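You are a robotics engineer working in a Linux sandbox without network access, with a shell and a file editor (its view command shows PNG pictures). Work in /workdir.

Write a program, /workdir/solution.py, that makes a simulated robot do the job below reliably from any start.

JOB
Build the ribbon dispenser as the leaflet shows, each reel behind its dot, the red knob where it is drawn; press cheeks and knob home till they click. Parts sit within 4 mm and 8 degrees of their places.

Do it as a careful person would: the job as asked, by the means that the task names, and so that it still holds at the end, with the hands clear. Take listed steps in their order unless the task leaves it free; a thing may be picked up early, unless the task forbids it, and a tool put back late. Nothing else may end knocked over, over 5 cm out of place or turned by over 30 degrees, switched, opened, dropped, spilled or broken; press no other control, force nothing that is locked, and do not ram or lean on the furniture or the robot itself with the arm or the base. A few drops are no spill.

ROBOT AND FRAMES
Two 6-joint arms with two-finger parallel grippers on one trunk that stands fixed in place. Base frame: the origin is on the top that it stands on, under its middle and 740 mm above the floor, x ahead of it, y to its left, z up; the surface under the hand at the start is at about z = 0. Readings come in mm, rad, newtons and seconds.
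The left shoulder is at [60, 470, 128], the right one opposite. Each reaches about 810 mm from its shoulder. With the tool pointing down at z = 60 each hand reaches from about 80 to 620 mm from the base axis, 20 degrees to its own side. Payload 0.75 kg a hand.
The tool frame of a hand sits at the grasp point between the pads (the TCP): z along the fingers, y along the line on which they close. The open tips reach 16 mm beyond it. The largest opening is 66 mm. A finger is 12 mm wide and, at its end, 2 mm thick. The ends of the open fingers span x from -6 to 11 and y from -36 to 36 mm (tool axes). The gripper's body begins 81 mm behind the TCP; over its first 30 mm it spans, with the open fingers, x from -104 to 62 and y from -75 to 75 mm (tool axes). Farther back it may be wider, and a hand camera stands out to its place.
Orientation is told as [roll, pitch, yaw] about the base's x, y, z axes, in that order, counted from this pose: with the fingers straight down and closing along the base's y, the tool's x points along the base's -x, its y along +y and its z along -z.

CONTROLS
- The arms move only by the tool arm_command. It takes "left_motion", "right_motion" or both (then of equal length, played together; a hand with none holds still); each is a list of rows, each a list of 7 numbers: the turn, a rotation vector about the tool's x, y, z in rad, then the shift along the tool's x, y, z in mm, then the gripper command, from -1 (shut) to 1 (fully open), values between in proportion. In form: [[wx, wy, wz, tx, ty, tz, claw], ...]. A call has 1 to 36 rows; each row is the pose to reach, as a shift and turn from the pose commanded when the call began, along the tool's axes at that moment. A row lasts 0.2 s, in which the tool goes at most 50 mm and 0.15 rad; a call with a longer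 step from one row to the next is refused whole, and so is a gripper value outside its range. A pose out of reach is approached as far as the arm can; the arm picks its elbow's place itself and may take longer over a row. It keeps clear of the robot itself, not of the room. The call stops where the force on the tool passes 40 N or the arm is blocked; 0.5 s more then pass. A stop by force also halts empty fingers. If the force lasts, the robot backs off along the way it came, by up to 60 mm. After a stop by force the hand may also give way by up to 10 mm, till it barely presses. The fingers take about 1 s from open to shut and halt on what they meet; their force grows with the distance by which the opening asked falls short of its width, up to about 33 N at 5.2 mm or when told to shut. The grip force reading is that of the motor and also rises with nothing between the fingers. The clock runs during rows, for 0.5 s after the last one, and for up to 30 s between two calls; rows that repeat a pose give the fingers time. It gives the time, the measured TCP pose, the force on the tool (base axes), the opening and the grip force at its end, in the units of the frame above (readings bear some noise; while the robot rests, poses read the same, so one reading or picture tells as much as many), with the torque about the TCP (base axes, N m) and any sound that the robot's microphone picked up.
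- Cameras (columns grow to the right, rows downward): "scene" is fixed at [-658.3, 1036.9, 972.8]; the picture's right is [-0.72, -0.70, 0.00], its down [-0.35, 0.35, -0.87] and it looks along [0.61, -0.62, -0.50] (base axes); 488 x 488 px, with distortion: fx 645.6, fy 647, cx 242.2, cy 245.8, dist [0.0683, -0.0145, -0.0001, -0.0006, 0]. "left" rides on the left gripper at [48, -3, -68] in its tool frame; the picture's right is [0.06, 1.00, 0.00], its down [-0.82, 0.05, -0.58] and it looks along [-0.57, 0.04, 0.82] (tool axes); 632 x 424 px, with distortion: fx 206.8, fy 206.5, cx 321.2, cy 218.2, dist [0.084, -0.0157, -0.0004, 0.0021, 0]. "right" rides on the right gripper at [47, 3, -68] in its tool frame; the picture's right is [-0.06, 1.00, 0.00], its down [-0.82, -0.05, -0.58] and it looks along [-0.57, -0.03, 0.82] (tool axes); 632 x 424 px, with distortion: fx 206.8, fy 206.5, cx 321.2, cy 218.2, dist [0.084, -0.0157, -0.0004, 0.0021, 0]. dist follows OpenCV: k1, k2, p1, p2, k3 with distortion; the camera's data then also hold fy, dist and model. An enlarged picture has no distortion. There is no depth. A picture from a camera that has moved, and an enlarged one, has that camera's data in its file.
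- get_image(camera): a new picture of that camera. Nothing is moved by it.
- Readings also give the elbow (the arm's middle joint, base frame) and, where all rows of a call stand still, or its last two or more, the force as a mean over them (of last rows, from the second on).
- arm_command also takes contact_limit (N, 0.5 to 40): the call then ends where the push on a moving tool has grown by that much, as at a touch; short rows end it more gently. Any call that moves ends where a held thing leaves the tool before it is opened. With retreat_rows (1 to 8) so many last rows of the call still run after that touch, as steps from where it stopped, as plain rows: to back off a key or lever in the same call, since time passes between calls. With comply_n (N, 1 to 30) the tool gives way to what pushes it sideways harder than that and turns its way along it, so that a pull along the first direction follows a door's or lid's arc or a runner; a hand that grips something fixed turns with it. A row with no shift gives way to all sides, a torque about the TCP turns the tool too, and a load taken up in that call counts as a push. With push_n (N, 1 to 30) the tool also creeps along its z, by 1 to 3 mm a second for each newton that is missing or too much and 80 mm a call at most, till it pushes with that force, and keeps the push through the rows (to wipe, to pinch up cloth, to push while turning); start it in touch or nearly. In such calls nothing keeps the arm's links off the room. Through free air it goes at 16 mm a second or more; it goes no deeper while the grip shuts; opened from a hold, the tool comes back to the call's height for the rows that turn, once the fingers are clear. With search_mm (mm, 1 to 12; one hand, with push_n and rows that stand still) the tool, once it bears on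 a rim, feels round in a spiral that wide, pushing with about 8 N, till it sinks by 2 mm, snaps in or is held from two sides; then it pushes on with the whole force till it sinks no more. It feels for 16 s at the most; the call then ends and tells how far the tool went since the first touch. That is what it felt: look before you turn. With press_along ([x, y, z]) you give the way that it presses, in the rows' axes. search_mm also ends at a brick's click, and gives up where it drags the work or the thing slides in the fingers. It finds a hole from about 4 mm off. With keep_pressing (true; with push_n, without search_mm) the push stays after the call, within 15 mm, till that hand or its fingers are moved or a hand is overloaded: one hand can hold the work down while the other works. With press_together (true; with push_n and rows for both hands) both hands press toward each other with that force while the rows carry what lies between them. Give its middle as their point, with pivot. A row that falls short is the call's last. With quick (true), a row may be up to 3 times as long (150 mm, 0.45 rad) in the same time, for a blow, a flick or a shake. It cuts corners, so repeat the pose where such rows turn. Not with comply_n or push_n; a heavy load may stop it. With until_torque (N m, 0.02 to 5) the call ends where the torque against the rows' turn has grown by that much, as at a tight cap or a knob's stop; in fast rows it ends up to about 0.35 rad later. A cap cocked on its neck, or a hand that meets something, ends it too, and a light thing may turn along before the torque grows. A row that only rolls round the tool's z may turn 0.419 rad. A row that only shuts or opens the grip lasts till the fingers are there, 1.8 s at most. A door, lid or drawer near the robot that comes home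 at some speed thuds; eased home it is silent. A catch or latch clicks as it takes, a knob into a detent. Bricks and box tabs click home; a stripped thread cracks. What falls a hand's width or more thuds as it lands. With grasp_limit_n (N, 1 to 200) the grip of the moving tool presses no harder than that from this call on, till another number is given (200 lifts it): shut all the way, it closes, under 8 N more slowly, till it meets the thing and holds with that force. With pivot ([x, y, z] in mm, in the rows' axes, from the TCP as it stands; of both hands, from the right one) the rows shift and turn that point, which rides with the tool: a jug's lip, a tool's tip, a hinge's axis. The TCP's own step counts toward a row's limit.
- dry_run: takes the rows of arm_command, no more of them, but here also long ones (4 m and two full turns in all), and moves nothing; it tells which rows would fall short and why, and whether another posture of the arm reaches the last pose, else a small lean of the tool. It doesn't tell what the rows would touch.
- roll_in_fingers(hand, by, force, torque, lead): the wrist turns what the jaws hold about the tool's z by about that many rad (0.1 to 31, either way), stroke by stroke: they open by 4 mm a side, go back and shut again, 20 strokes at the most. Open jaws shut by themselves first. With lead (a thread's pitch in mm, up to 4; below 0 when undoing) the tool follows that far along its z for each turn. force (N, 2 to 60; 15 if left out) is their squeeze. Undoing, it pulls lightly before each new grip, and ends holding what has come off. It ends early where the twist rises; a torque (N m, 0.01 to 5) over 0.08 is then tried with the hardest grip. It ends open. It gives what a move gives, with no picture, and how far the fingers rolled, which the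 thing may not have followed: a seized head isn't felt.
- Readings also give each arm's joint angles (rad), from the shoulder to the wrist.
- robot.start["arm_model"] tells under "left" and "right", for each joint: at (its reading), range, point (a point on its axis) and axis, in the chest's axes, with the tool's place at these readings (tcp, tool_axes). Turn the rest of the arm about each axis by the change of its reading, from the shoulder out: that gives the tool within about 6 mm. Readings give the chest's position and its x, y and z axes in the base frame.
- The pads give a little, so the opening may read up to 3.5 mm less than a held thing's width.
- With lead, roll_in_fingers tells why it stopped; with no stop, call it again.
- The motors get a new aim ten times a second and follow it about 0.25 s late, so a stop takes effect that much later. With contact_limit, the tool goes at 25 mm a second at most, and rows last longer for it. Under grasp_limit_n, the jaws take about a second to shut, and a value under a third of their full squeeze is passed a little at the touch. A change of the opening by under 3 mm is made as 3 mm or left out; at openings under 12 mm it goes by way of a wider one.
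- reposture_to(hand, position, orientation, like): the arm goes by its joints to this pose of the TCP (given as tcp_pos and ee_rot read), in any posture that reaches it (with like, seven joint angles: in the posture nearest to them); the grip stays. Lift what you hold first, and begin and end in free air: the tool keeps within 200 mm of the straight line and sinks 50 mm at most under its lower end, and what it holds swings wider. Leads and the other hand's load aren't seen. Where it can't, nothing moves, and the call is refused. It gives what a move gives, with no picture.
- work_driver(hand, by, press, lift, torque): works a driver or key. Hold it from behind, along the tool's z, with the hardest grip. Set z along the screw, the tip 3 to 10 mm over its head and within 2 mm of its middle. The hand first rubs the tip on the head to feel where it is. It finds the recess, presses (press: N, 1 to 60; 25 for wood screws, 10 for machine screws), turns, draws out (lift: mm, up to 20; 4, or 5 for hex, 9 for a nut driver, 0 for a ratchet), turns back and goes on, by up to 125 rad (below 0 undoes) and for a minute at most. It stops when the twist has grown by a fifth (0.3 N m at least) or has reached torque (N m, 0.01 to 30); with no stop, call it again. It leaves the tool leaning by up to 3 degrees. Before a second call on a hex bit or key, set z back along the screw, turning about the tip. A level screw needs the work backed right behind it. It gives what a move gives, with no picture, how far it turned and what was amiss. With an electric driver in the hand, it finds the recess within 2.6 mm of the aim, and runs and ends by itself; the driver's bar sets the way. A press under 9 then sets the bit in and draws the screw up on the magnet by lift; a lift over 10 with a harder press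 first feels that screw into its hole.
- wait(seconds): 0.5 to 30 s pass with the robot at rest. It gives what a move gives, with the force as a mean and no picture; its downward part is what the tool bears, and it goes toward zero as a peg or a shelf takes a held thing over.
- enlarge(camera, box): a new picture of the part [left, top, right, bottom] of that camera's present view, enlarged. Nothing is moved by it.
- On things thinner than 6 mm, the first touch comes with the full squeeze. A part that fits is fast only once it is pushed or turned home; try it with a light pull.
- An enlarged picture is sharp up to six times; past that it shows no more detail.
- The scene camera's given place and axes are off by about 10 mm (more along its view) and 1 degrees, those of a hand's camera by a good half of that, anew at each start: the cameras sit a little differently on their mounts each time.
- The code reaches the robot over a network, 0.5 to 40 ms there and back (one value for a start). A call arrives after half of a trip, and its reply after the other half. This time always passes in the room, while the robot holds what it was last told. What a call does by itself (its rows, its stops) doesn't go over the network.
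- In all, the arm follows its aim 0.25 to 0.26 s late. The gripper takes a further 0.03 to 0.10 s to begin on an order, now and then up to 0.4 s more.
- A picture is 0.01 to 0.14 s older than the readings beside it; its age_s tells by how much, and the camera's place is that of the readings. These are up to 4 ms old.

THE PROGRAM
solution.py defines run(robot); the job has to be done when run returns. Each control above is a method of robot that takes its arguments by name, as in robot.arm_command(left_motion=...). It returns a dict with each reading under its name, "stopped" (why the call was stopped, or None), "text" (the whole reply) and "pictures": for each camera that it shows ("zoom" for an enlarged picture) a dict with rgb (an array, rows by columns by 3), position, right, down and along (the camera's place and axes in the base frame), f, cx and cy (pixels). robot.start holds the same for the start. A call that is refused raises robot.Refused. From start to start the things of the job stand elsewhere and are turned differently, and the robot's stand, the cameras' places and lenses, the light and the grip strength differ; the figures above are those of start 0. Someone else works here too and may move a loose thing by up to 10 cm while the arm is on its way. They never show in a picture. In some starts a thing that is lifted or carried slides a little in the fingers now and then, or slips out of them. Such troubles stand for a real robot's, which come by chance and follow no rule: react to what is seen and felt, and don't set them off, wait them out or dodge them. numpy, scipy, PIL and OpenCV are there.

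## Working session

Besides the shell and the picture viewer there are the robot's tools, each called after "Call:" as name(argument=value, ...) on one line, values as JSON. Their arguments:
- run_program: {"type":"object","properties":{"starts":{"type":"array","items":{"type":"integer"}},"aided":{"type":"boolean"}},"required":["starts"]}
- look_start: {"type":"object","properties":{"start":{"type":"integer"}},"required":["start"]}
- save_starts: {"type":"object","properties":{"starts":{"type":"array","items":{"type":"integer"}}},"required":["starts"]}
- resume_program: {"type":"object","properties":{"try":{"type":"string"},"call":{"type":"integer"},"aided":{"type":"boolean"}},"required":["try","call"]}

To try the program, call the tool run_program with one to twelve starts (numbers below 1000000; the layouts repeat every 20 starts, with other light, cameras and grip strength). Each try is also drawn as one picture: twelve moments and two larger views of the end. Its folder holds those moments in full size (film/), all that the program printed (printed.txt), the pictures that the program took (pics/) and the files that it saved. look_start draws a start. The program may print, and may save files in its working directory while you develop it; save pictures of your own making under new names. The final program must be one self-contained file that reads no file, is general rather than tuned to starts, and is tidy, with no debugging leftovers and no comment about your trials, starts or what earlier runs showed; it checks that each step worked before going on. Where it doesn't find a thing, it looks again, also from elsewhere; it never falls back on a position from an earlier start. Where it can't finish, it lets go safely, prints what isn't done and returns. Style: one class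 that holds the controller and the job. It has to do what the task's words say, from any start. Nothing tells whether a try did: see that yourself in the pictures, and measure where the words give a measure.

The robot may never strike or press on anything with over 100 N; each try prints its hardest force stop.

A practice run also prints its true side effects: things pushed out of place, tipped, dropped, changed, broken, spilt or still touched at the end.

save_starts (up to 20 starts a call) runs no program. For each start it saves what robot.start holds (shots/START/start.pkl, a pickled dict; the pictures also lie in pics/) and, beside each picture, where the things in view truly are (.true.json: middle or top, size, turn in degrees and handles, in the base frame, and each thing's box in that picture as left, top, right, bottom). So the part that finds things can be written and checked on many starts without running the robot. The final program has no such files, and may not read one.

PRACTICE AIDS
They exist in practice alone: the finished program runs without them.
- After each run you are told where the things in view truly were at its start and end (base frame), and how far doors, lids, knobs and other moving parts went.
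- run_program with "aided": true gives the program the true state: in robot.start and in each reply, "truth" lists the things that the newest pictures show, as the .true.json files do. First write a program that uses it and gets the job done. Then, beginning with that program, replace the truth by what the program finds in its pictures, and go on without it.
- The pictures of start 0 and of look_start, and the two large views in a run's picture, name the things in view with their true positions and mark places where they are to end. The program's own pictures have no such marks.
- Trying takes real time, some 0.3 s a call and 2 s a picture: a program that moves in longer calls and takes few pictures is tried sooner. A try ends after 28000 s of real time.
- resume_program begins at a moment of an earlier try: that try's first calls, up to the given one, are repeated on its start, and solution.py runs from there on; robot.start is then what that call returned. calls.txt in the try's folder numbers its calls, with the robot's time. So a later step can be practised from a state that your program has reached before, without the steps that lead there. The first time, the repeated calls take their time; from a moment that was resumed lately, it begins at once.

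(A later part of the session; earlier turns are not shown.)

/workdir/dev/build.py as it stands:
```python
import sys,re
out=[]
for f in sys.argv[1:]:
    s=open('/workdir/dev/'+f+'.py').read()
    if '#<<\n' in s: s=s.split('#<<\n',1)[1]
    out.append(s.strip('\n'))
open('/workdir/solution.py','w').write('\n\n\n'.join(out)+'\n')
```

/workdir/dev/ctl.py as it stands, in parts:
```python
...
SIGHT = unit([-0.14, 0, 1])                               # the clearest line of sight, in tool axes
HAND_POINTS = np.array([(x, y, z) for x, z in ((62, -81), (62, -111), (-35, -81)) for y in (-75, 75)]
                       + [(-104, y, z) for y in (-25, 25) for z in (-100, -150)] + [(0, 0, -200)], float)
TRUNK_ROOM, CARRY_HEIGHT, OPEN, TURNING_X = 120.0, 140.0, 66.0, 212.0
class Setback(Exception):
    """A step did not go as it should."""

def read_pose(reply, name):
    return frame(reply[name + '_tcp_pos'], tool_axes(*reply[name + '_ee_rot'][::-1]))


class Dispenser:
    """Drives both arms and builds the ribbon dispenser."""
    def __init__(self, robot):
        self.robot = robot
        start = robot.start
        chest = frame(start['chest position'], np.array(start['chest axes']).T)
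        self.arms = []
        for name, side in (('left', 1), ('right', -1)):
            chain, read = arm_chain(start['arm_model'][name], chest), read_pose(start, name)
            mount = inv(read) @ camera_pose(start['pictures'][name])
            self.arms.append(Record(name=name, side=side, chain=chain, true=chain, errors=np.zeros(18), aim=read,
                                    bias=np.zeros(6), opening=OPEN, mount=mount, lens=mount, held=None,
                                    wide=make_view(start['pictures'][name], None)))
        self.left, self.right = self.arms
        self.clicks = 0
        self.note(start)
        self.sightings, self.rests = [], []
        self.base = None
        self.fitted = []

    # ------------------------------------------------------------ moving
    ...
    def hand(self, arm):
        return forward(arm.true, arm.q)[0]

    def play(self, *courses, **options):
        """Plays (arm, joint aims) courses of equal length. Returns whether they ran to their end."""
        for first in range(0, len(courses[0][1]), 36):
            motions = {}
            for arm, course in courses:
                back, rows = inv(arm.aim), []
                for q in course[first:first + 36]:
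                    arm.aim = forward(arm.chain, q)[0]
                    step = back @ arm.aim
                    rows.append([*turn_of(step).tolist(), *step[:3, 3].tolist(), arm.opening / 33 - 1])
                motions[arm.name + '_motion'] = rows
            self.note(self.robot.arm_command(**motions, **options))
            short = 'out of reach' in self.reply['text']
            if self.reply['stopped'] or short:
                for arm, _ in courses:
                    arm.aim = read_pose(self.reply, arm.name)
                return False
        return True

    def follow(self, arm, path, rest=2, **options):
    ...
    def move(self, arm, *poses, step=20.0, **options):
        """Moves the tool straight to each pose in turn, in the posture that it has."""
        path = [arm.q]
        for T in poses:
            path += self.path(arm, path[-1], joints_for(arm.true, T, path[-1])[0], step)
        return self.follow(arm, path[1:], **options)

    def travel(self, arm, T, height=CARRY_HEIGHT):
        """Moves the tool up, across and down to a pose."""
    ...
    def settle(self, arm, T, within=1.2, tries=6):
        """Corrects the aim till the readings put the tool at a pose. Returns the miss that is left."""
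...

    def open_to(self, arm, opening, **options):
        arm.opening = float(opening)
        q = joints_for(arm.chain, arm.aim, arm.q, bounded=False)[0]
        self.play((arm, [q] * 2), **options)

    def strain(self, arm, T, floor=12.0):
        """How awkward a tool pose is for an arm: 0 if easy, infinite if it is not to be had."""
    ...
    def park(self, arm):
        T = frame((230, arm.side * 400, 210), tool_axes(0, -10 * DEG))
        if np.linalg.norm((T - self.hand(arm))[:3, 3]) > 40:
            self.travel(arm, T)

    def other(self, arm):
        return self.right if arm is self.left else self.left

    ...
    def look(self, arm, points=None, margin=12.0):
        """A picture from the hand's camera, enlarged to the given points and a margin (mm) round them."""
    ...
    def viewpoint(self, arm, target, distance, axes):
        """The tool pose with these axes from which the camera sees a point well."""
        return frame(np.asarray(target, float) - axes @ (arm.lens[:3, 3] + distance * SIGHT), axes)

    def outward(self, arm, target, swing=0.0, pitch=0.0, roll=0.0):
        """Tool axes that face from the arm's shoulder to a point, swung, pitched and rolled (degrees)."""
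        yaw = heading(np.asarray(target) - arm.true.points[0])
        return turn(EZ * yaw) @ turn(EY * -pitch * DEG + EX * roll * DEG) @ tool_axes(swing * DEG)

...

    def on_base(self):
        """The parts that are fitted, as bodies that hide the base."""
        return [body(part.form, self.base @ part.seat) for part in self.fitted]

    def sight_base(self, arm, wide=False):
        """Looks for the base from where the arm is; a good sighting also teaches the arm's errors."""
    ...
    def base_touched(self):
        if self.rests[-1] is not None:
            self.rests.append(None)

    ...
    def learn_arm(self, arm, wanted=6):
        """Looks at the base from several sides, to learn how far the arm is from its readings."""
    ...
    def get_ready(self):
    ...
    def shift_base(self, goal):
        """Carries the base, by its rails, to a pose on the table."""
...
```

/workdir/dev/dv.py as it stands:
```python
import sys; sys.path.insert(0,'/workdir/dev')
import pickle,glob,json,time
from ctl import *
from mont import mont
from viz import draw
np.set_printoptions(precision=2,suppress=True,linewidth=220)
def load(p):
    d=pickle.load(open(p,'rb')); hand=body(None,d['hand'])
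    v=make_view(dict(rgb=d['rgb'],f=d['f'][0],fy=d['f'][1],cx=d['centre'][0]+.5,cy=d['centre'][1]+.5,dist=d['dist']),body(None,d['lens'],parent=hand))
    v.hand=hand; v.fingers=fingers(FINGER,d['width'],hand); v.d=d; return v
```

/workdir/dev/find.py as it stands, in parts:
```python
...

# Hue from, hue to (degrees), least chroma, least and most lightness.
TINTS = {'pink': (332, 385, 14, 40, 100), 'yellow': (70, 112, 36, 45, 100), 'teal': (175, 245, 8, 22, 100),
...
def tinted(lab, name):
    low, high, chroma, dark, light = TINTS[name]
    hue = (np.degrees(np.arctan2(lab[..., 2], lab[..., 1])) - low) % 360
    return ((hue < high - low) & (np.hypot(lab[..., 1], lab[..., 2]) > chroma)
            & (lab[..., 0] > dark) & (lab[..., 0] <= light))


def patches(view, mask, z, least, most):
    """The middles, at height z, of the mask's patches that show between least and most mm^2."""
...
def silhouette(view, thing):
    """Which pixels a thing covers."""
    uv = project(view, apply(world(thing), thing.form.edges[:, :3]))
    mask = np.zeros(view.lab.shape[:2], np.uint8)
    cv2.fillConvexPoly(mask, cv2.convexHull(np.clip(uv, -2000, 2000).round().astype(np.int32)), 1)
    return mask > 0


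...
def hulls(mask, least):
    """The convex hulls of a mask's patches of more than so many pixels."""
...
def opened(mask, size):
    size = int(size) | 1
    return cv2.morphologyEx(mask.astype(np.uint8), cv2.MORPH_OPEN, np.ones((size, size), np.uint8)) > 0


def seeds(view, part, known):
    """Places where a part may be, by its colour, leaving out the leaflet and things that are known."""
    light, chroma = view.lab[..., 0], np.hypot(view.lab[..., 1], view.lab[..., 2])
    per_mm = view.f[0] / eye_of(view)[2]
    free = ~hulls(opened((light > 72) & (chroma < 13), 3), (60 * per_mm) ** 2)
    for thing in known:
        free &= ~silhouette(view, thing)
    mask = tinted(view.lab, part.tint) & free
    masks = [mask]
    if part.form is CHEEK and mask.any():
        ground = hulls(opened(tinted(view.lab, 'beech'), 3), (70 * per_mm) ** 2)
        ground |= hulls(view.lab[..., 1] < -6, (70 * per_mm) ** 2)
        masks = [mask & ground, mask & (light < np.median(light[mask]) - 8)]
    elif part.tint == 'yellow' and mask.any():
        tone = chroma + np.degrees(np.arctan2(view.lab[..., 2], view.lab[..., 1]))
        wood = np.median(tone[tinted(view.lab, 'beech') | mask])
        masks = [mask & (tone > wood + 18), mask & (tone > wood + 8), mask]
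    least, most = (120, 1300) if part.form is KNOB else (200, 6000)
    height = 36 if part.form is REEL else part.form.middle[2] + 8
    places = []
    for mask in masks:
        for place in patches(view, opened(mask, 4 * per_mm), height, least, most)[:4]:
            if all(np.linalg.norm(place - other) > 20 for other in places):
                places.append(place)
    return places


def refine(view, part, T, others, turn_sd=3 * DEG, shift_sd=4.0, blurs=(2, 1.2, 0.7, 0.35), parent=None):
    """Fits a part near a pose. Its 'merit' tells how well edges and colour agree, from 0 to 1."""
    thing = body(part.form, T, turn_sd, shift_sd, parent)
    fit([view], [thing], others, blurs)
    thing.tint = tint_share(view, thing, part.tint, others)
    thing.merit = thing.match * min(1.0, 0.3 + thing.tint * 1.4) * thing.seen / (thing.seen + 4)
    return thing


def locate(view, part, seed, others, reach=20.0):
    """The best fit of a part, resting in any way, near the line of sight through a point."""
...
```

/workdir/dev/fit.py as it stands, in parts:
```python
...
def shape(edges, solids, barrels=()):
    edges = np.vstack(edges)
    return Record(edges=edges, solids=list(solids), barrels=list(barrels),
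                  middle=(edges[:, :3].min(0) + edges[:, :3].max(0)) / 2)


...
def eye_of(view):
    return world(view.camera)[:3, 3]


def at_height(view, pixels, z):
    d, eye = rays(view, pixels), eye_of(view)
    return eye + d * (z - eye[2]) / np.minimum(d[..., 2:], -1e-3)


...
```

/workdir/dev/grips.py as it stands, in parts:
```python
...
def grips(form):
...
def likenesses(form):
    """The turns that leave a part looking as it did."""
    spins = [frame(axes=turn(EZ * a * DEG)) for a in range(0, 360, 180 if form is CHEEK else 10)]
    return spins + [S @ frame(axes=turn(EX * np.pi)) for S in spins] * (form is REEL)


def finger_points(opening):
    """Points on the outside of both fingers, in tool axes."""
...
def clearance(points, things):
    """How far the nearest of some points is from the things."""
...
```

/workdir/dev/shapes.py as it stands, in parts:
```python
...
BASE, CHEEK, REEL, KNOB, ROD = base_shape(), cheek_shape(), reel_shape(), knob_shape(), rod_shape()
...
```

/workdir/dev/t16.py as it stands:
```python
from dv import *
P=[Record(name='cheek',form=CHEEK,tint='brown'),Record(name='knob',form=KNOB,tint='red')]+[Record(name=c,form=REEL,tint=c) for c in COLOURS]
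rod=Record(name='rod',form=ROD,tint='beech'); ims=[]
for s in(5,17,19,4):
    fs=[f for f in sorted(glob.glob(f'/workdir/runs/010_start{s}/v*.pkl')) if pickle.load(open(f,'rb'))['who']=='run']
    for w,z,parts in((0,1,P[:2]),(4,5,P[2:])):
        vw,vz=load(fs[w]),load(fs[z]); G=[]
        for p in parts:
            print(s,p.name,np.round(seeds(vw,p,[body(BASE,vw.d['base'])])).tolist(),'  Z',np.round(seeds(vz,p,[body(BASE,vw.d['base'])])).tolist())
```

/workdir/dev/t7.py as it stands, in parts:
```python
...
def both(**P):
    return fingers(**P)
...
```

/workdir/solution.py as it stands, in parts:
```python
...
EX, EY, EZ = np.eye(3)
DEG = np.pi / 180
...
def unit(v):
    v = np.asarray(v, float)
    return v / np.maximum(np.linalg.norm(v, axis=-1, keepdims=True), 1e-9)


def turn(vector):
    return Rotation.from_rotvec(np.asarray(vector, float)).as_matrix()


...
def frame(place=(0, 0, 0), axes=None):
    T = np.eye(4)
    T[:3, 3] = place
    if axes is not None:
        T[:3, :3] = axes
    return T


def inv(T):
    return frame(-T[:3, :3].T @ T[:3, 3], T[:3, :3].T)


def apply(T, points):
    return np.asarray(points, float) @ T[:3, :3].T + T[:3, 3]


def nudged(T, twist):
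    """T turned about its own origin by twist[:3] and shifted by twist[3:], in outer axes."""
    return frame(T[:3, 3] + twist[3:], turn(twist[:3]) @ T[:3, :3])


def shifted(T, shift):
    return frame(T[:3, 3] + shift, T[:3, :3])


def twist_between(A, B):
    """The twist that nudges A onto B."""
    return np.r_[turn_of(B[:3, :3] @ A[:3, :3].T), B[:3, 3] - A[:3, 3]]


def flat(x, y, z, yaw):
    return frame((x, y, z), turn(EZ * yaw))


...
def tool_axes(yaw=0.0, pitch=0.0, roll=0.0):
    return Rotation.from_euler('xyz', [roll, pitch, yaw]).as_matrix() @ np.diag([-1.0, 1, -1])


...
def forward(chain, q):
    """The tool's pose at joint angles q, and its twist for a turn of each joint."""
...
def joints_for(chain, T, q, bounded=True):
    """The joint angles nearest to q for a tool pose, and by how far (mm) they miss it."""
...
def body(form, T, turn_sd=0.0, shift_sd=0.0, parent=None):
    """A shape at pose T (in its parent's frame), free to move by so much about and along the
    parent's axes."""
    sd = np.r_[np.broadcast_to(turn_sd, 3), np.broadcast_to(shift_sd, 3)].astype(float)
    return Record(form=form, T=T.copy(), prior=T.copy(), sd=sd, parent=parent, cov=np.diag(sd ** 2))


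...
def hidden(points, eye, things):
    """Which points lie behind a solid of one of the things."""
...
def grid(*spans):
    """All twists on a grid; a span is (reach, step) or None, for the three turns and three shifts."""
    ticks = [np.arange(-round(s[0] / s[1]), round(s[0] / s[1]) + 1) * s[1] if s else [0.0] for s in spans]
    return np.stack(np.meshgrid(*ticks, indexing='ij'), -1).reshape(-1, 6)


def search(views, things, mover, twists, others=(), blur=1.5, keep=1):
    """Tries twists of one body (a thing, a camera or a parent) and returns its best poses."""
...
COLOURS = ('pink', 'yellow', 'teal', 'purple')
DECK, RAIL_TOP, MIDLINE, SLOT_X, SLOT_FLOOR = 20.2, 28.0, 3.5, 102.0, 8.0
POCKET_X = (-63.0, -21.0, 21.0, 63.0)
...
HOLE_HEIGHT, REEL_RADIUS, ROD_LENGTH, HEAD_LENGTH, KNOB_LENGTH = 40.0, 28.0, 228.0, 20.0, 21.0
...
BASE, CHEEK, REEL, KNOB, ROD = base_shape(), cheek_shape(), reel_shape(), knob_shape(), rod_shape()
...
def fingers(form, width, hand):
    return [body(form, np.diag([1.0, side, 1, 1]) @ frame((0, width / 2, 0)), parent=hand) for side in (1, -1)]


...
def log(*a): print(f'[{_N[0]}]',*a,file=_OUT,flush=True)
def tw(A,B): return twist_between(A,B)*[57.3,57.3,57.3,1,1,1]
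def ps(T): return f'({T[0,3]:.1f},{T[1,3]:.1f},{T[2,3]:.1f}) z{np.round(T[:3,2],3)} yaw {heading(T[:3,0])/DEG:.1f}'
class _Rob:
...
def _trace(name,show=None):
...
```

View /workdir/pics/m.png

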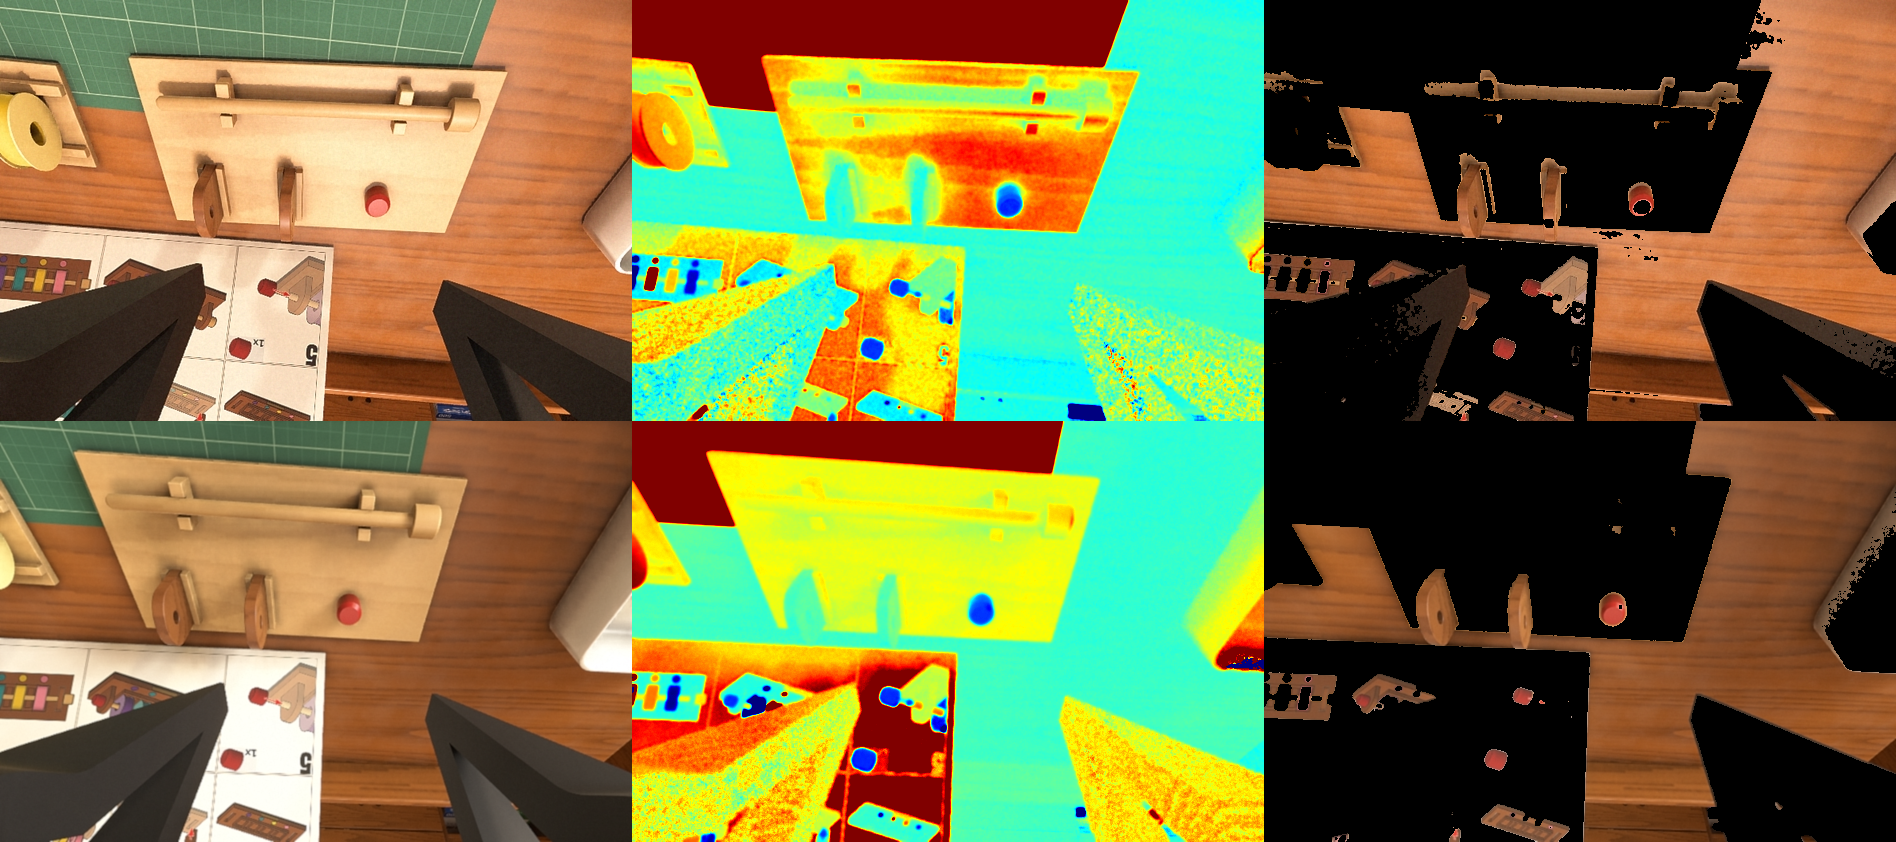

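```bash
cd /workdir/dev; python3 - <<'E'
s=open('find.py').read()
a=s.index('def seeds('); b=s.index('def refine(')
s=s[:a]+'''def seeds(view, part, known):
    """Places in front of the leaflet where a part may be, by its colour, leaving out things that are known."""
    light, per_mm = view.lab[..., 0], view.f[0] / eye_of(view)[2]
    coarse = np.stack(np.meshgrid(*[np.arange(4, n, 8) for n in view.size]), -1)
    near = cv2.resize(at_height(view, coarse, 0)[..., 0].clip(-1e3, 1e3), view.lab.shape[1::-1]) < LEAFLET_X
    mask = tinted(view.lab, part.tint)
    for thing in known:
        mask &= ~silhouette(view, thing)
    masks, wood = [mask], tinted(view.lab, 'beech') & near
    if part.form is CHEEK and mask.any():
        grounds = [hulls(opened(m, 5 * per_mm), (70 * per_mm) ** 2) for m in (wood, near & (view.lab[..., 1] < -6))]
        masks = [mask & ground for ground in grounds] + [mask & (light < np.median(light[mask]) - 8)]
    elif part.tint == 'yellow' and wood.any():
        tone = np.hypot(view.lab[..., 1], view.lab[..., 2]) + np.degrees(np.arctan2(view.lab[..., 2], view.lab[..., 1]))
        masks = [mask & (tone > np.median(tone[wood]) + more) for more in (30, 18, 8)] + [mask]
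    least, most = (120, 1300) if part.form is KNOB else (150, 6000)
    height = 36 if part.form is REEL else part.form.middle[2] + 6
    places = []
    for mask in masks:
        for place in patches(view, opened(mask, 4 * per_mm), height, least, most):
            if place[0] < LEAFLET_X and all(np.linalg.norm(place - other) > 20 for other in places):
                places.append(place)
    return places


'''+s[b:]
s=s.replace("# Hue from, hue","LEAFLET_X = 520.0                                         # the work area ends here, ahead of the robot\n\n# Hue from, hue")
open('find.py','w').write(s)
E
python3 t16.py
```

```text
5 cheek [[455.0, 92.0, 36.0], [457.0, 168.0, 36.0], [387.0, 423.0, 36.0], [465.0, 322.0, 36.0]]   Z [[456.0, 92.0, 36.0], [457.0, 168.0, 36.0], [465.0, 322.0, 36.0], [458.0, 426.0, 36.0]]
5 knob [[489.0, 350.0, 16.0]]   Z [[488.0, 347.0, 16.0]]
5 pink [[419.0, -167.0, 36.0]]   Z [[419.0, -167.0, 36.0]]
5 yellow [[420.0, -47.0, 36.0]]   Z [[421.0, -47.0, 36.0], [473.0, 37.0, 36.0]]
5 teal [[417.0, -227.0, 36.0]]   Z [[418.0, -227.0, 36.0]]
5 purple [[418.0, -107.0, 36.0]]   Z [[419.0, -107.0, 36.0]]
17 cheek [[452.0, -5.0, 36.0], [450.0, 71.0, 36.0], [447.0, 155.0, 36.0], [373.0, 337.0, 36.0], [490.0, 13.0, 36.0], [492.0, -42.0, 36.0]]   Z [[452.0, -5.0, 36.0], [450.0, 71.0, 36.0], [447.0, 155.0, 36.0], [384.0, 333.0, 36.0], [492.0, -59.0, 36.0]]
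17 knob [[459.0, 158.0, 16.0]]   Z [[459.0, 158.0, 16.0]]
17 pink [[410.0, -268.0, 36.0]]   Z [[412.0, -270.0, 36.0]]
17 yellow [[413.0, -150.0, 36.0], [386.0, -192.0, 36.0], [386.0, 27.0, 36.0]]   Z [[414.0, -151.0, 36.0], [386.0, -196.0, 36.0]]
17 teal [[412.0, -325.0, 36.0]]   Z [[412.0, -325.0, 36.0]]
17 purple [[411.0, -210.0, 36.0]]   Z [[411.0, -210.0, 36.0]]
19 cheek [[444.0, -61.0, 36.0], [449.0, 11.0, 36.0], [461.0, 134.0, 36.0], [450.0, -181.0, 36.0], [345.0, 312.0, 36.0], [368.0, 295.0, 36.0]]   Z [[449.0, 11.0, 36.0], [444.0, -61.0, 36.0], [461.0, 134.0, 36.0], [366.0, 295.0, 36.0], [501.0, -61.0, 36.0], [429.0, 15.0, 36.0], [519.0, 299.0, 36.0], [503.0, -141.0, 36.0]]
19 knob [[476.0, 136.0, 16.0]]   Z [[476.0, 136.0, 16.0]]
19 pink [[419.0, -321.0, 36.0], [429.0, -255.0, 36.0]]   Z [[420.0, -322.0, 36.0], [425.0, -253.0, 36.0]]
19 yellow [[423.0, -206.0, 36.0], [415.0, 128.0, 36.0], [467.0, 60.0, 36.0], [375.0, 40.0, 36.0], [354.0, 3.0, 36.0], [377.0, -341.0, 36.0], [353.0, -83.0, 36.0], [378.0, -211.0, 36.0], [464.0, -28.0, 36.0], [363.0, 93.0, 36.0]]   Z [[423.0, -206.0, 36.0], [417.0, 5.0, 36.0], [442.0, -106.0, 36.0], [354.0, -6.0, 36.0], [375.0, -11.0, 36.0], [465.0, -28.0, 36.0], [377.0, -209.0, 36.0]]
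19 teal [[419.0, -378.0, 36.0]]   Z [[420.0, -378.0, 36.0]]
19 purple [[419.0, -266.0, 36.0]]   Z [[421.0, -266.0, 36.0]]
4 cheek [[376.0, 128.0, 36.0], [460.0, 38.0, 36.0], [397.0, -206.0, 36.0], [450.0, 111.0, 36.0], [387.0, -149.0, 36.0], [371.0, 224.0, 36.0], [381.0, 36.0, 36.0], [449.0, 191.0, 36.0], [385.0, -97.0, 36.0], [375.0, 75.0, 36.0], [365.0, 384.0, 36.0], [376.0, 178.0, 36.0]]   Z [[460.0, 38.0, 36.0], [376.0, 132.0, 36.0], [450.0, 111.0, 36.0], [371.0, 224.0, 36.0], [448.0, 191.0, 36.0], [381.0, 37.0, 36.0], [378.0, 84.0, 36.0], [426.0, 384.0, 36.0], [508.0, -83.0, 36.0], [508.0, -159.0, 36.0]]
4 knob [[413.0, -267.0, 16.0], [468.0, 199.0, 16.0]]   Z [[469.0, 199.0, 16.0]]
4 pink [[421.0, -222.0, 36.0]]   Z [[421.0, -221.0, 36.0]]
4 yellow [[412.0, -101.0, 36.0], [443.0, -98.0, 36.0], [384.0, 87.0, 36.0], [395.0, 108.0, 36.0], [387.0, 20.0, 36.0]]   Z [[411.0, -102.0, 36.0], [443.0, -98.0, 36.0], [450.0, 63.0, 36.0], [376.0, -268.0, 36.0], [438.0, -248.0, 36.0], [387.0, 17.0, 36.0]]
4 teal [[420.0, -279.0, 36.0]]   Z [[421.0, -280.0, 36.0]]
4 purple [[421.0, -161.0, 36.0]]   Z [[421.0, -161.0, 36.0]]
```

```bash
cd /workdir/dev; python3 - <<'E'
s=open('ctl.py').read()
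s=s.replace("""        self.fitted = []
""","""        self.cheeks = [new_part(end + ' cheek', CHEEK, 'brown', frame((x, MIDLINE, SLOT_FLOOR)))
                       for end, x in (('pink', -SLOT_X), ('purple', SLOT_X))]
        self.reels = [new_part(colour + ' reel', REEL, colour, on_axle(x)) for colour, x in zip(COLOURS, POCKET_X)]
        self.rod = new_part('rod', ROD, 'beech', on_axle(-SLOT_X - 5))
        self.knob = new_part('knob', KNOB, 'red', on_axle(SLOT_X + 6))
        self.parts = self.cheeks + self.reels + [self.rod, self.knob]
""")
s=s.replace("""def read_pose(""","""def new_part(name, form, tint, seat):
    \"\"\"A part: its seat on the base, its pose T while it lies loose and known, and whether it is done.\"\"\"
    return Record(name=name, form=form, tint=tint, seat=seat, T=None, done=False)


def on_axle(x):
    return frame((x, MIDLINE, SLOT_FLOOR + HOLE_HEIGHT), turn(EY * 90 * DEG))


def read_pose(""")
s=s.replace("for part in self.fitted]","for part in self.parts if part.done]")
s=s.replace('''    def on_base(self):
        """The parts that are fitted, as bodies that hide the base."""
        return [body(part.form, self.base @ part.seat) for part in self.parts if part.done]
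''','''    def fitted(self, base):
        return [body(part.form, base @ part.seat) for part in self.parts if part.done]

    def in_hands(self):
        return [body(arm.held.part.form, self.hand(arm) @ arm.held.T) for arm in self.arms if arm.held]
''')
s=s.replace("hiding = view.fingers + [body(part.form, guess @ part.seat) for part in self.parts if part.done]","hiding = view.fingers + self.fitted(guess) + self.in_hands()")
s=s.replace('''HAND_POINTS = np.array([(x, y, z) for x, z in ((62, -81), (62, -111), (-35, -81)) for y in (-75, 75)]
                       + [(-104, y, z) for y in (-25, 25) for z in (-100, -150)] + [(0, 0, -200)], float)''','''HAND_POINTS = np.array([(x, y, z) for x in (-35, 15, 62) for y in range(-75, 76, 25) for z in (-81, -111)]
                       + [(x, y, z) for x, z in ((-104, -100), (-104, -150), (-70, -90), (58, -62), (38, -62))
                          for y in (-25, 0, 25)] + [(0, 0, -200)], float)''')
s=s.replace('''            if self.reply['stopped'] or short:
                for arm, _ in courses:
                    arm.aim = read_pose(self.reply, arm.name)
                return False
        return True
''','''            if self.reply['stopped'] or short or 'push_n' in options:
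                for arm, _ in courses:
                    arm.aim, arm.bias, arm.goal = read_pose(self.reply, arm.name), np.zeros(6), arm.q
            if self.reply['stopped'] or short:
                return False
        return True
''')
s=s.replace('''    def open_to(self, arm, opening, **options):
        arm.opening = float(opening)
        q = joints_for(arm.chain, arm.aim, arm.q, bounded=False)[0]
        self.play((arm, [q] * 2), **options)
''','''    def still(self, arm, rows):
        return arm, [joints_for(arm.chain, arm.aim, arm.q, bounded=False)[0]] * rows

    def open_to(self, arm, opening, **options):
        arm.opening = float(opening)
        self.play(self.still(arm, 2), **options)

    def press(self, arm, way, force, rows=10, **options):
        """Pushes along a way with a force. Returns whether something clicked."""
        ahead = joints_for(arm.true, shifted(self.hand(arm), 5 * way), arm.q, bounded=False)[0]
        along = (inv(forward(arm.chain, arm.q)[0]) @ forward(arm.chain, ahead)[0])[:3, 3]
        clicks = self.clicks
        self.play(self.still(arm, rows), push_n=force, press_along=unit(along).tolist(), **options)
        return self.clicks > clicks
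''')
open('ctl.py','w').write(s)
E
cat > job.py <<'E'
#<<
    # ------------------------------------------------------------ finding the parts

    def surroundings(self, but=None):
        """The base and all parts whose places are known."""
        return ([body(BASE, self.base)] + self.fitted(self.base)
                + [body(part.form, part.T) for part in self.parts if part.T is not None and part is not but])

    def spot(self, arm, parts):
        """Looks for parts from where the arm is."""
        wide = self.look(arm)
        for part in parts:
            known = self.surroundings()
            if part.form is ROD:
                self.spot_rod(arm, wide, known)
                continue
            for seed in seeds(wide, part, [thing for thing in known if thing.form in (BASE, CHEEK)])[:5]:
                if not hidden(seed[None], eye_of(wide), wide.fingers)[0]:
                    view = self.look(arm, seed, 50)
                    thing = locate(view, part, seed, view.fingers + known)
                    if thing.merit > 0.6:
                        part.T = thing.T
                        break

    def survey(self, parts, near):
        """Looks for parts from one lookout after another, the nearest to a place first."""
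        lookouts = [(arm, np.array([x, arm.side * y, 10.0])) for arm in self.arms
                    for x, y in ((430, 210 - 80 * (arm is self.left)), (300, 60), (400, 40), (280, 250), (400, 380),
                                 (170, 180), (250, 450))]
        for arm, target in sorted(lookouts, key=lambda lookout: np.linalg.norm(lookout[1][:2] - near[:2])):
            missing = [part for part in parts if part.T is None]
            if not missing:
                return
            for axes in (tool_axes(0, -15 * DEG), self.outward(arm, target, 0, 25), self.outward(arm, target)):
                T = self.viewpoint(arm, target, 320, axes)
                if self.strain(arm, T) < np.inf and not arm.held:
                    self.park(self.other(arm))
                    arm.opening = OPEN
                    self.travel(arm, T)
                    self.spot(arm, missing)
                    break

    def resight(self, arm, part):
        """Looks again at a loose part. Returns whether it is still where it was."""
        view = self.look(arm, apply(part.T, part.form.edges[::5, :3]), 14)
        others = view.fingers + self.surroundings(part)
        thing = body(part.form, part.T)
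        search(view, [thing], thing, grid(None, None, None, (8, 1), (8, 1), None), others, 1.0)
        thing = refine(view, part, thing.T, others, np.array([1.5, 1.5, 3]) * DEG, (4, 4, 3), (1.2, 0.7, 0.35))
        part.T = thing.T if thing.merit > 0.6 else None
        return part.T is not None

    # ------------------------------------------------------------ taking and holding

    def access(self, arm, part, T, hold, others):
        """The easiest way to have the hand at a hold of a part that is at T: its cost, and the
        part's pose as that hold counts it."""
        outline = np.vstack([finger_points(min(hold.width + 8, OPEN)), HAND_POINTS])
        bottom = apply(T, part.form.edges[:, :3])[:, 2].min()
        best = Record(cost=np.inf)
        for likeness in likenesses(part.form):
            tool = T @ likeness @ hold.T
            if tool[2, 2] > -0.4:
                continue
            points = apply(tool, outline)
            if points[:, 2].min() < bottom or (points[:, 0] - 0.33 * points[:, 2]).max() > LEAFLET_X:
                continue
            room = clearance(points, others)
            if room > 1:
                cost = (self.strain(arm, tool) + 2 * (1 + tool[2, 2]) + max(0.0, 4 - room) / 2
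                        + 0.3 * max(0.0, tool[0, 0]))
                if cost < best.cost:
                    best = Record(cost=cost, T=T @ likeness)
        return best

    def plan(self, part, goal, arms=None):
        """The best arm and hold to bring a part from where it is to a goal."""
        others, plans = self.surroundings(part), [Record(cost=np.inf)]
        for arm in arms or self.arms:
            for hold in grips(part.form):
                start = self.access(arm, part, part.T, hold, others)
                if start.cost < np.inf:
                    end = self.access(arm, part, goal, hold, others)
                    plans.append(Record(cost=start.cost + end.cost + hold.cost, arm=arm, hold=hold, start=start, end=end))
        return min(plans, key=lambda plan: plan.cost)

    def backed(self, T, distance):
        return T @ frame((0, 0, -distance))

    def take(self, part, plan):
        """Takes a part and lifts it clear."""
        arm, hold, part.T = plan.arm, plan.hold, plan.start.T
        self.park(self.other(arm))
        arm.opening = OPEN
        self.travel(arm, self.backed(part.T @ hold.T, 75))
        if not self.resight(arm, part):
            raise Setback('the %s is not where it was' % part.name)
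        arm.opening = min(hold.width + 18, OPEN)
        self.move(arm, self.backed(part.T @ hold.T, 40))
        self.settle(arm, self.backed(part.T @ hold.T, 40), 1.5, 3)
        if not self.resight(arm, part):
            raise Setback('the %s is not where it was' % part.name)
        self.move(arm, part.T @ hold.T, step=10)
        self.settle(arm, part.T @ hold.T, 1.0, 3)
        slide = twist_between(inv(hold.T), inv(self.hand(arm)) @ part.T) * [0, 1, 0, 1, 0, 1]
        self.open_to(arm, 0)
        arm.held, part.T = Record(part=part, hold=hold, T=nudged(inv(hold.T), slide)), None
        self.check_grip(arm)
        self.move(arm, shifted(self.hand(arm), 25 * EZ), step=10)
        self.check_held(arm)

    def check_grip(self, arm):
        if not -4.5 < arm.width - arm.held.hold.width < 2.5:
            raise Setback('the %s is not in the fingers' % arm.held.part.name)

    def check_held(self, arm):
        """Sees how the part sits in the fingers."""
        self.check_grip(arm)
        part = arm.held.part
        view = self.look(arm, apply(self.hand(arm) @ arm.held.T, part.form.edges[::5, :3]), 8)
        thing = refine(view, part, arm.held.T, view.fingers, np.array([1, 2, 1]) * DEG, (2, 1, 2),
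                       (1.0, 0.5, 0.25), view.hand)
        log('held', part.name, thing.merit, tw(arm.held.T, thing.T), np.sqrt(np.diag(thing.cov)) * [57, 57, 57, 1, 1, 1])
        if thing.merit > 0.6:
            arm.held.T = thing.T

    def let_go(self, arm, room=8.0, away=60.0):
        self.open_to(arm, min(arm.held.hold.width + room, OPEN))
        arm.held = None
        self.move(arm, self.backed(self.hand(arm), away))

    def bring(self, arm, seat, offset, within=1.0):
        """Brings the held part to its seat on the base plus an offset, by a fresh look at both."""
        self.move(arm, self.base @ shifted(seat, offset) @ inv(arm.held.T), step=12)
        if not self.sight_base(arm):
            raise Setback('the base is not where it was')
        self.check_held(arm)
        self.settle(arm, self.base @ shifted(seat, offset) @ inv(arm.held.T), within)

    def fetch(self, part, near):
        """Takes a part and carries it over its seat. Returns the arm and the seat as its hold counts it."""
        self.survey([part], near)
        plan = self.plan(part, self.base @ part.seat)
        log('plan', part.name, plan.cost, plan.arm.name, plan.hold.width, ps(plan.start.T @ plan.hold.T), ps(plan.end.T @ plan.hold.T))
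        seat = inv(self.base) @ plan.end.T
        self.take(part, plan)
        self.travel(plan.arm, shifted(self.base @ seat, 50 * EZ) @ inv(plan.arm.held.T))
        if not self.sight_base(plan.arm):
            raise Setback('the base is not where it was')
        return plan.arm, seat

    # ------------------------------------------------------------ cheeks and reels

    def fit_cheek(self, part):
        arm, seat = self.fetch(part, np.array([430, 130]))
        above = (DECK - SLOT_FLOOR) * EZ
        self.bring(arm, seat, above + 4 * EZ, 0.7)
        self.base_touched()
        log('before', tw(self.base @ seat, self.hand(arm) @ arm.held.T))
        clicked = self.press(arm, -EZ, 25, 3, search_mm=4)
        log('after', clicked, tw(self.base @ seat, self.hand(arm) @ arm.held.T))
        self.check_held(arm)
        self.let_go(arm, 30)
        part.done = True
        self.sight_base(arm)
        self.check_seat(arm, part)

    def check_seat(self, arm, part):
        view = self.look(arm, apply(self.base @ part.seat, part.form.edges[::5, :3]), 14)
        part.done = False
        thing = refine(view, part, part.seat, view.fingers + self.surroundings(), parent=body(None, self.base))
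        part.done = True
        log('seat', part.name, thing.merit, tw(part.seat, thing.T))

    def fit_reel(self, part):
        arm, seat = self.fetch(part, np.array([420, -210]))
        self.bring(arm, seat, 14 * EZ)
        self.base_touched()
        self.move(arm, self.base @ shifted(seat, -4 * EZ) @ inv(arm.held.T), step=4, contact_limit=6)
        log('after', tw(self.base @ seat, self.hand(arm) @ arm.held.T))
        self.let_go(arm)
        part.done = True
        self.sight_base(arm)
        self.check_seat(arm, part)
E
sed -i 's/thing.form in (BASE, CHEEK)/thing.form is BASE or thing.form is CHEEK/' job.py
cat > e5.py <<'E'
#<<
for _n in('take','fetch','survey','spot','fit_cheek','fit_reel','let_go','bring'): _trace(_n)
_trace('resight',lambda s,r,arm,p:f'{r} '+(ps(p.T) if r else ''))
def run(robot):
    j=Dispenser(_Rob(robot))
    try:
        j.get_ready()
        j.shift_base(flat(240,-10,0,-90*DEG))
        for arm in j.arms: j.learn_arm(arm)
        j.survey(j.cheeks+[j.knob],np.array([430,130]))
        j.cheeks[0].T,j.cheeks[1].T=sorted([c.T for c in j.cheeks],key=lambda T:-T[1,3])
        for p in j.parts:
            if p.T is not None: log(p.name,ps(p.T))
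        for c in j.cheeks: j.fit_cheek(c)
        j.survey(j.reels,np.array([420,-210]))
        for c in j.reels: j.fit_reel(c)
        for a in j.arms: j.park(a)
    except Exception: log(_tb.format_exc()); print('FAILED')
E
python3 build.py geom kin fit shapes find grips ctl job devtail e5 && python3 -c "import ast;ast.parse(open('/workdir/solution.py').read())"
```

```text
(no output)
```

Call:
run_program(starts=[0,4])

```text
start 0: the program ran to its end; ended at 234 s after 110 calls; force stops 0; side effects: ribbon cheek is still touched; picture: runs/011_start0/film.png
truly, at the start (base frame, mm): dispenser base middle [252.0, -36.0, 14.0], turned -88.0 degrees; satin reel middle [421.0, -168.0, 36.0], turned -180.0 degrees; satin reel middle [421.0, -56.0, 36.0], turned -180.0 degrees; satin reel middle [421.0, -224.0, 36.0], turned -180.0 degrees; satin reel middle [421.0, -112.0, 36.0], turned -180.0 degrees; dispenser rod middle [395.0, 183.0, 27.0], turned 0.0 degrees; end cheek middle [474.0, 162.0, 39.0], turned -90.0 degrees; end cheek middle [474.0, 87.0, 39.0], turned -90.0 degrees; rod knob middle [483.0, 317.0, 19.0], turned 104.0 degrees; reel rack middle [420.0, -140.0, 8.0], turned -90.0 degrees; parts board middle [441.0, 182.0, 14.0], turned -90.0 degrees; dispenser leaflet middle [635.0, -18.0, 133.0], turned -90.0 degrees
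truly, at the end (base frame, mm): dispenser base middle [245.0, -4.0, 14.0], turned -89.0 degrees; satin reel middle [421.0, -168.0, 36.0], turned -180.0 degrees; satin reel middle [421.0, -56.0, 36.0], turned -180.0 degrees; satin reel middle [421.0, -224.0, 36.0], turned -180.0 degrees; satin reel middle [421.0, -112.0, 36.0], turned -180.0 degrees; dispenser rod middle [395.0, 184.0, 27.0], turned 0.0 degrees; end cheek middle [251.0, 94.0, 51.0], turned -86.0 degrees; end cheek middle [247.0, -106.0, 88.0], turned -89.0 degrees; rod knob middle [482.0, 318.0, 19.0], turned 104.0 degrees; reel rack middle [420.0, -140.0, 8.0], turned -90.0 degrees; checked napkin middle [309.0, -583.0, 20.0], its own corners [[237.0, -534.0, 1.0], [278.0, -643.0, 1.0], [277.0, -619.0, 38.0], [365.0, -463.0, 3.0]], 22% lying open; parts board middle [441.0, 183.0, 14.0], turned -90.0 degrees; dispenser leaflet middle [635.0, -18.0, 133.0], turned -90.0 degrees
FAILED

start 4: the program ran to its end; ended at 239 s after 111 calls; force stops 0; side effects: ribbon cheek is still touched; picture: runs/011_start4/film.png
truly, at the start (base frame, mm): dispenser base middle [217.0, 68.0, 14.0], turned -109.0 degrees; satin reel middle [421.0, -218.0, 36.0], turned -180.0 degrees; satin reel middle [421.0, -106.0, 36.0], turned -180.0 degrees; satin reel middle [421.0, -274.0, 36.0], turned -180.0 degrees; satin reel middle [421.0, -162.0, 36.0], turned -180.0 degrees; dispenser rod middle [387.0, 132.0, 27.0], turned 3.0 degrees; end cheek middle [467.0, 115.0, 39.0], turned -87.0 degrees; end cheek middle [471.0, 40.0, 39.0], turned -87.0 degrees; rod knob middle [463.0, 200.0, 19.0], turned 93.0 degrees; reel rack middle [420.0, -190.0, 8.0], turned -90.0 degrees; parts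 board middle [433.0, 134.0, 14.0], turned -87.0 degrees; dispenser leaflet middle [629.0, -41.0, 133.0], turned -89.0 degrees; teal t-shirt middle [330.0, 523.0, 36.0], its own corners (two of the hem, then the upper outer ends) [[335.0, 444.0, 5.0], [327.0, 516.0, 5.0], [429.0, 572.0, 5.0], [254.0, 468.0, 5.0]], the middle of its top edge [353.0, 607.0, 9.0], 20% lying open; washing tub middle [340.0, 520.0, 35.0], turned 0.0 degrees
truly, at the end (base frame, mm): dispenser base middle [240.0, -8.0, 14.0], turned -90.0 degrees; satin reel middle [421.0, -218.0, 36.0], turned -180.0 degrees; satin reel middle [421.0, -106.0, 36.0], turned -180.0 degrees; satin reel middle [421.0, -274.0, 36.0], turned -180.0 degrees; satin reel middle [421.0, -162.0, 36.0], turned -180.0 degrees; dispenser rod middle [387.0, 132.0, 27.0], turned 3.0 degrees; end cheek middle [244.0, 94.0, 45.0], turned -89.0 degrees; end cheek middle [247.0, -110.0, 90.0], turned -91.0 degrees; rod knob middle [463.0, 200.0, 19.0], turned 93.0 degrees; reel rack middle [420.0, -190.0, 8.0], turned -90.0 degrees; checked napkin middle [309.0, -633.0, 20.0], its own corners [[237.0, -584.0, 1.0], [278.0, -693.0, 1.0], [277.0, -669.0, 38.0], [365.0, -513.0, 3.0]], 22% lying open; parts board middle [433.0, 133.0, 14.0], turned -87.0 degrees; dispenser leaflet middle [629.0, -41.0, 133.0], turned -89.0 degrees
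FAILED
```

```bash
cd /workdir/runs; for s in 0 4; do awk '/> survey/{f=1} f' 011_start$s/out.txt | grep -v 'fit .* refine' | cut -c1-330; done
```

```text
[57] > survey 
[58] > spot left
[62] pink cheek (474.6,155.5,1.4) z[0.02 0.01 1.  ] yaw 88.8
[62] purple cheek (470.8,79.6,6.9) z[-0.   -0.01  1.  ] yaw 88.8
[62] knob (481.1,309.9,26.8) z[ 0.01  0.01 -1.  ] yaw 0.3
[62] > fit_cheek pink cheek
[62] > fetch pink cheek
[62] > survey 
[62] plan pink cheek 0.22003403775120814 left 10 (478.6,155.7,49.8) z[ 0.15 -0.01 -0.99] yaw 178.9 (244.7,94.5,56.5) z[ 0.17  0.   -0.98] yaw -179.6
[62] > take pink cheek 
[64] < resight left pink cheek True (471.1,155.0,4.4) z[ 0.01 -0.    1.  ] yaw 89.3
[68] < settle left 1.93 [ 0.36  0.28  0.05 -0.62  0.62 -1.65]
[69] < resight left pink cheek True (470.8,155.2,6.7) z[ 0. -0.  1.] yaw 89.2
[73] < settle left 1.30 [-0.07 -0.2   0.08  0.98  0.71  0.39]
[74] < open_to left (0,) -> 9.2 grip 32.7
[76] held pink cheek 0.918918918918919 [ 0.8   0.51 -0.17 -0.54 -0.38 -1.64] [0.3  1.09 0.35 0.22 0.25 0.73]
[78]    fit 39 fit_base BASE 0.98/326
[78] < sight_base left True (238.8,-7.5,0.0) z[0. 0. 1.] yaw -89.7 rest 2 misfit 1.0 off [ 0.82 -0.15 -0.06 -0.12  0.03 -0.26]
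[78] > bring left
[80]    fit 40 fit_base BASE 0.99/212
[80] < sight_base left True (238.7,-7.5,-0.0) z[0. 0. 1.] yaw -89.7 rest 2 misfit 0.9 off [ 0.82 -0.13 -0.07 -0.12  0.04 -0.24]
[81] held pink cheek 0.9333333333333333 [-0.82 -0.55 -0.02 -0.18  0.37  1.46] [0.3  1.08 0.32 0.21 0.24 0.73]
[87] < settle left 0.98 [-0.02  0.26 -0.14 -0.52  0.07  0.76]
[87] before [-0.02  0.26 -0.14 -0.69  0.12 16.98]
[88]    >> arm_command {'push_n': 25, 'press_along': [0.16652540044356373, 0.006165305467498483, 0.9860178903121399], 'search_mm': 4} None the left tool went since the first touch: [1.6, 2.2, -1.6]
[88] after False [-2.15 -1.    2.27  5.12 -4.37 10.17]
[89] held pink cheek 0.9324324324324325 [ 0.21  0.47 -0.14  0.79 -0.1  -1.76] [0.3  1.05 0.33 0.21 0.24 0.73]
[89] > let_go left
[90] < open_to left (40,) -> 40.0 grip 0.1
[92]    fit 43 fit_base BASE 0.94/437
[92] < sight_base left True (238.7,-7.4,0.2) z[0. 0. 1.] yaw -89.7 rest 3 misfit 0.3 off [ 0.83 -0.12 -0.07 -0.12  0.04 -0.23]
[93] seat pink cheek 0.648936170212766 [-0.31  1.03  0.06 -1.05 -0.03  0.3 ]
[93] > fit_cheek purple cheek
[93] > fetch purple cheek
[93] > survey 
[93] plan purple cheek 2.375969627647385 left 50 (470.7,78.3,44.8) z[-0.01 -0.42 -0.91] yaw 88.8 (242.9,-110.4,46.1) z[ 0.   -0.42 -0.91] yaw 90.4
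[93] > take purple cheek 
[96] < resight left purple cheek True (468.4,81.2,9.7) z[ 0.   -0.02  1.  ] yaw -91.2
[100] < settle left 4.19 [ 0.42  0.4  -0.15 -1.82  1.16 -3.53]
[101] < resight left purple cheek True (468.8,81.1,9.8) z[-0.   -0.01  1.  ] yaw -91.2
[105] < settle left 1.07 [-0.27  0.05 -0.09 -0.2  -0.8   0.61]
[106] < open_to left (0,) -> 48.7 grip 32.6
[108] held purple cheek 0.8962264150943396 [-0.15  0.17  0.33  0.75  0.27 -0.31] [0.34 0.42 0.4  0.12 0.15 0.21]
[110]    fit 48 fit_base BASE 1.00/113
[110] < sight_base left False 
[110]   !! fetch purple cheek the base is not where it was
[110]   !! fit_cheek purple cheek the base is not where it was
[110] Traceback (most recent call last):
  File "solution.py", line 1443, in run
    for c in j.cheeks: j.fit_cheek(c)
                       ~~~~~~~~~~~^^^
  File "solution.py", line 1418, in g
    try: r=f(self,*a,**k)
           ~^^^^^^^^^^^^^
  File "solution.py", line 1339, in fit_cheek
    arm, seat = self.fetch(part, np.array([430, 130]))
                ~~~~~~~~~~^^^^^^^^^^^^^^^^^^^^^^^^^^^^
  File "solution.py", line 1418, in g
    try: r=f(self,*a,**k)
           ~^^^^^^^^^^^^^
  File "solution.py", line 1333, in fetch
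    raise Setback('the base is not where it was')
<run_path>.Setback: the base is not where it was

[60] > survey 
[61] > spot left
[67] pink cheek (472.8,112.4,1.2) z[ 0.   -0.01  1.  ] yaw 92.7
[67] purple cheek (477.0,34.9,5.6) z[-0.03  0.02  1.  ] yaw 92.7
[67] knob (466.3,198.1,7.8) z[-0.02 -0.    1.  ] yaw -0.0
[67] > fit_cheek pink cheek
[67] > fetch pink cheek
[67] > survey 
[67] plan pink cheek 0.22590564991591236 left 10 (476.0,112.3,49.7) z[ 0.17  0.01 -0.98] yaw -177.3 (247.5,92.6,56.4) z[ 0.17 -0.   -0.98] yaw -179.9
[67] > take pink cheek 
[69] < resight left pink cheek True (469.2,112.5,5.4) z[0.   0.01 1.  ] yaw 92.7
[73] < settle left 3.71 [-0.15 -0.34  0.22  0.7  -0.1   3.61]
[74] < resight left pink cheek True (469.0,112.6,7.8) z[-0.    0.01  1.  ] yaw 93.0
[78] < settle left 2.40 [-0.28 -0.33  0.    1.6  -1.34  1.09]
[79] < open_to left (0,) -> 9.2 grip 33.5
[81] held pink cheek 0.9512195121951219 [ 0.03  0.51 -0.3  -0.22  0.29 -0.99] [0.23 0.97 0.38 0.22 0.15 0.64]
[83]    fit 51 fit_base BASE 0.94/430
[83] < sight_base left True (240.6,-9.8,0.2) z[0. 0. 1.] yaw -89.9 rest 2 misfit 1.4 off [ 0.15 -0.11 -0.13  0.66 -0.52  2.33]
[83] > bring left
[85]    fit 52 fit_base BASE 0.98/341
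[85] < sight_base left True (240.5,-9.9,0.2) z[0. 0. 1.] yaw -89.9 rest 2 misfit 1.1 off [ 0.16 -0.1  -0.13  0.67 -0.53  2.33]
[86] held pink cheek 0.9375 [-0.02  0.49 -0.05  0.25 -0.08 -1.05] [0.24 0.99 0.38 0.22 0.15 0.62]
[92] < settle left 1.96 [ 0.26  0.3   0.3  -1.31  1.35  0.03]
[92] before [ 0.26  0.3   0.3  -1.55  1.59 16.25]
[93]    >> arm_command {'push_n': 25, 'press_along': [0.198220864474018, -0.02611063828523053, 0.9798095342746523], 'search_mm': 4} stopped in row 3 (left hand): it sank and bears again, or is held from two sides; the commanded pose is now the measured one the left tool went since the first touch: [1.3, 2.8, -10.9] | stopped in 
[93] after False [-1.33 -0.21  0.94  1.68 -0.8   1.7 ]
[94] held pink cheek 0.6547619047619048 [-0.95  0.78  0.56  0.66  0.81 -0.59] [0.24 1.64 0.41 1.   0.15 0.92]
[94] > let_go left
[95] < open_to left (40,) -> 40.0 grip 0.2
[97]    fit 55 fit_base BASE 0.90/511
[97] < sight_base left True (240.7,-9.7,0.2) z[0. 0. 1.] yaw -89.9 rest 3 misfit 0.4 off [ 0.16 -0.09 -0.14  0.67 -0.52  2.34]
[98] seat pink cheek 0.9270833333333334 [-1.04 -0.26 -0.12  0.53 -1.81  2.48]
[98] > fit_cheek purple cheek
[98] > fetch purple cheek
[98] > survey 
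[98] plan purple cheek 2.3941321524118555 left 50 (476.0,34.6,43.5) z[ 0.04 -0.44 -0.9 ] yaw 92.0 (244.4,-112.7,46.1) z[-0.   -0.42 -0.91] yaw 90.1
[98] > take purple cheek 
[101] < resight left purple cheek True (473.3,30.9,10.7) z[-0.04  0.1   0.99] yaw -86.4
[102] < settle left 0.68 [-0.07  0.4  -0.12  0.38 -0.31 -0.15]
[103] < resight left purple cheek True (473.2,31.0,11.9) z[-0.05  0.13  0.99] yaw -86.0
[106] < settle left 0.70 [-0.17 -0.05  0.2   0.47 -0.3  -0.31]
[107] < open_to left (0,) -> 49.2 grip 32.8
[109] held purple cheek 0.7211538461538461 [ 1.58  4.26 -0.63  3.41 -0.75 -0.76] [0.41 0.68 0.74 0.33 0.19 0.21]
[111]    fit 60 fit_base BASE 1.00/115
[111] < sight_base left False 
[111]   !! fetch purple cheek the base is not where it was
[111]   !! fit_cheek purple cheek the base is not where it was
[111] Traceback (most recent call last):
  File "solution.py", line 1443, in run
    for c in j.cheeks: j.fit_cheek(c)
                       ~~~~~~~~~~~^^^
  File "solution.py", line 1418, in g
    try: r=f(self,*a,**k)
           ~^^^^^^^^^^^^^
  File "solution.py", line 1339, in fit_cheek
    arm, seat = self.fetch(part, np.array([430, 130]))
                ~~~~~~~~~~^^^^^^^^^^^^^^^^^^^^^^^^^^^^
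  File "solution.py", line 1418, in g
    try: r=f(self,*a,**k)
           ~^^^^^^^^^^^^^
  File "solution.py", line 1333, in fetch
    raise Setback('the base is not where it was')
<run_path>.Setback: the base is not where it was
```

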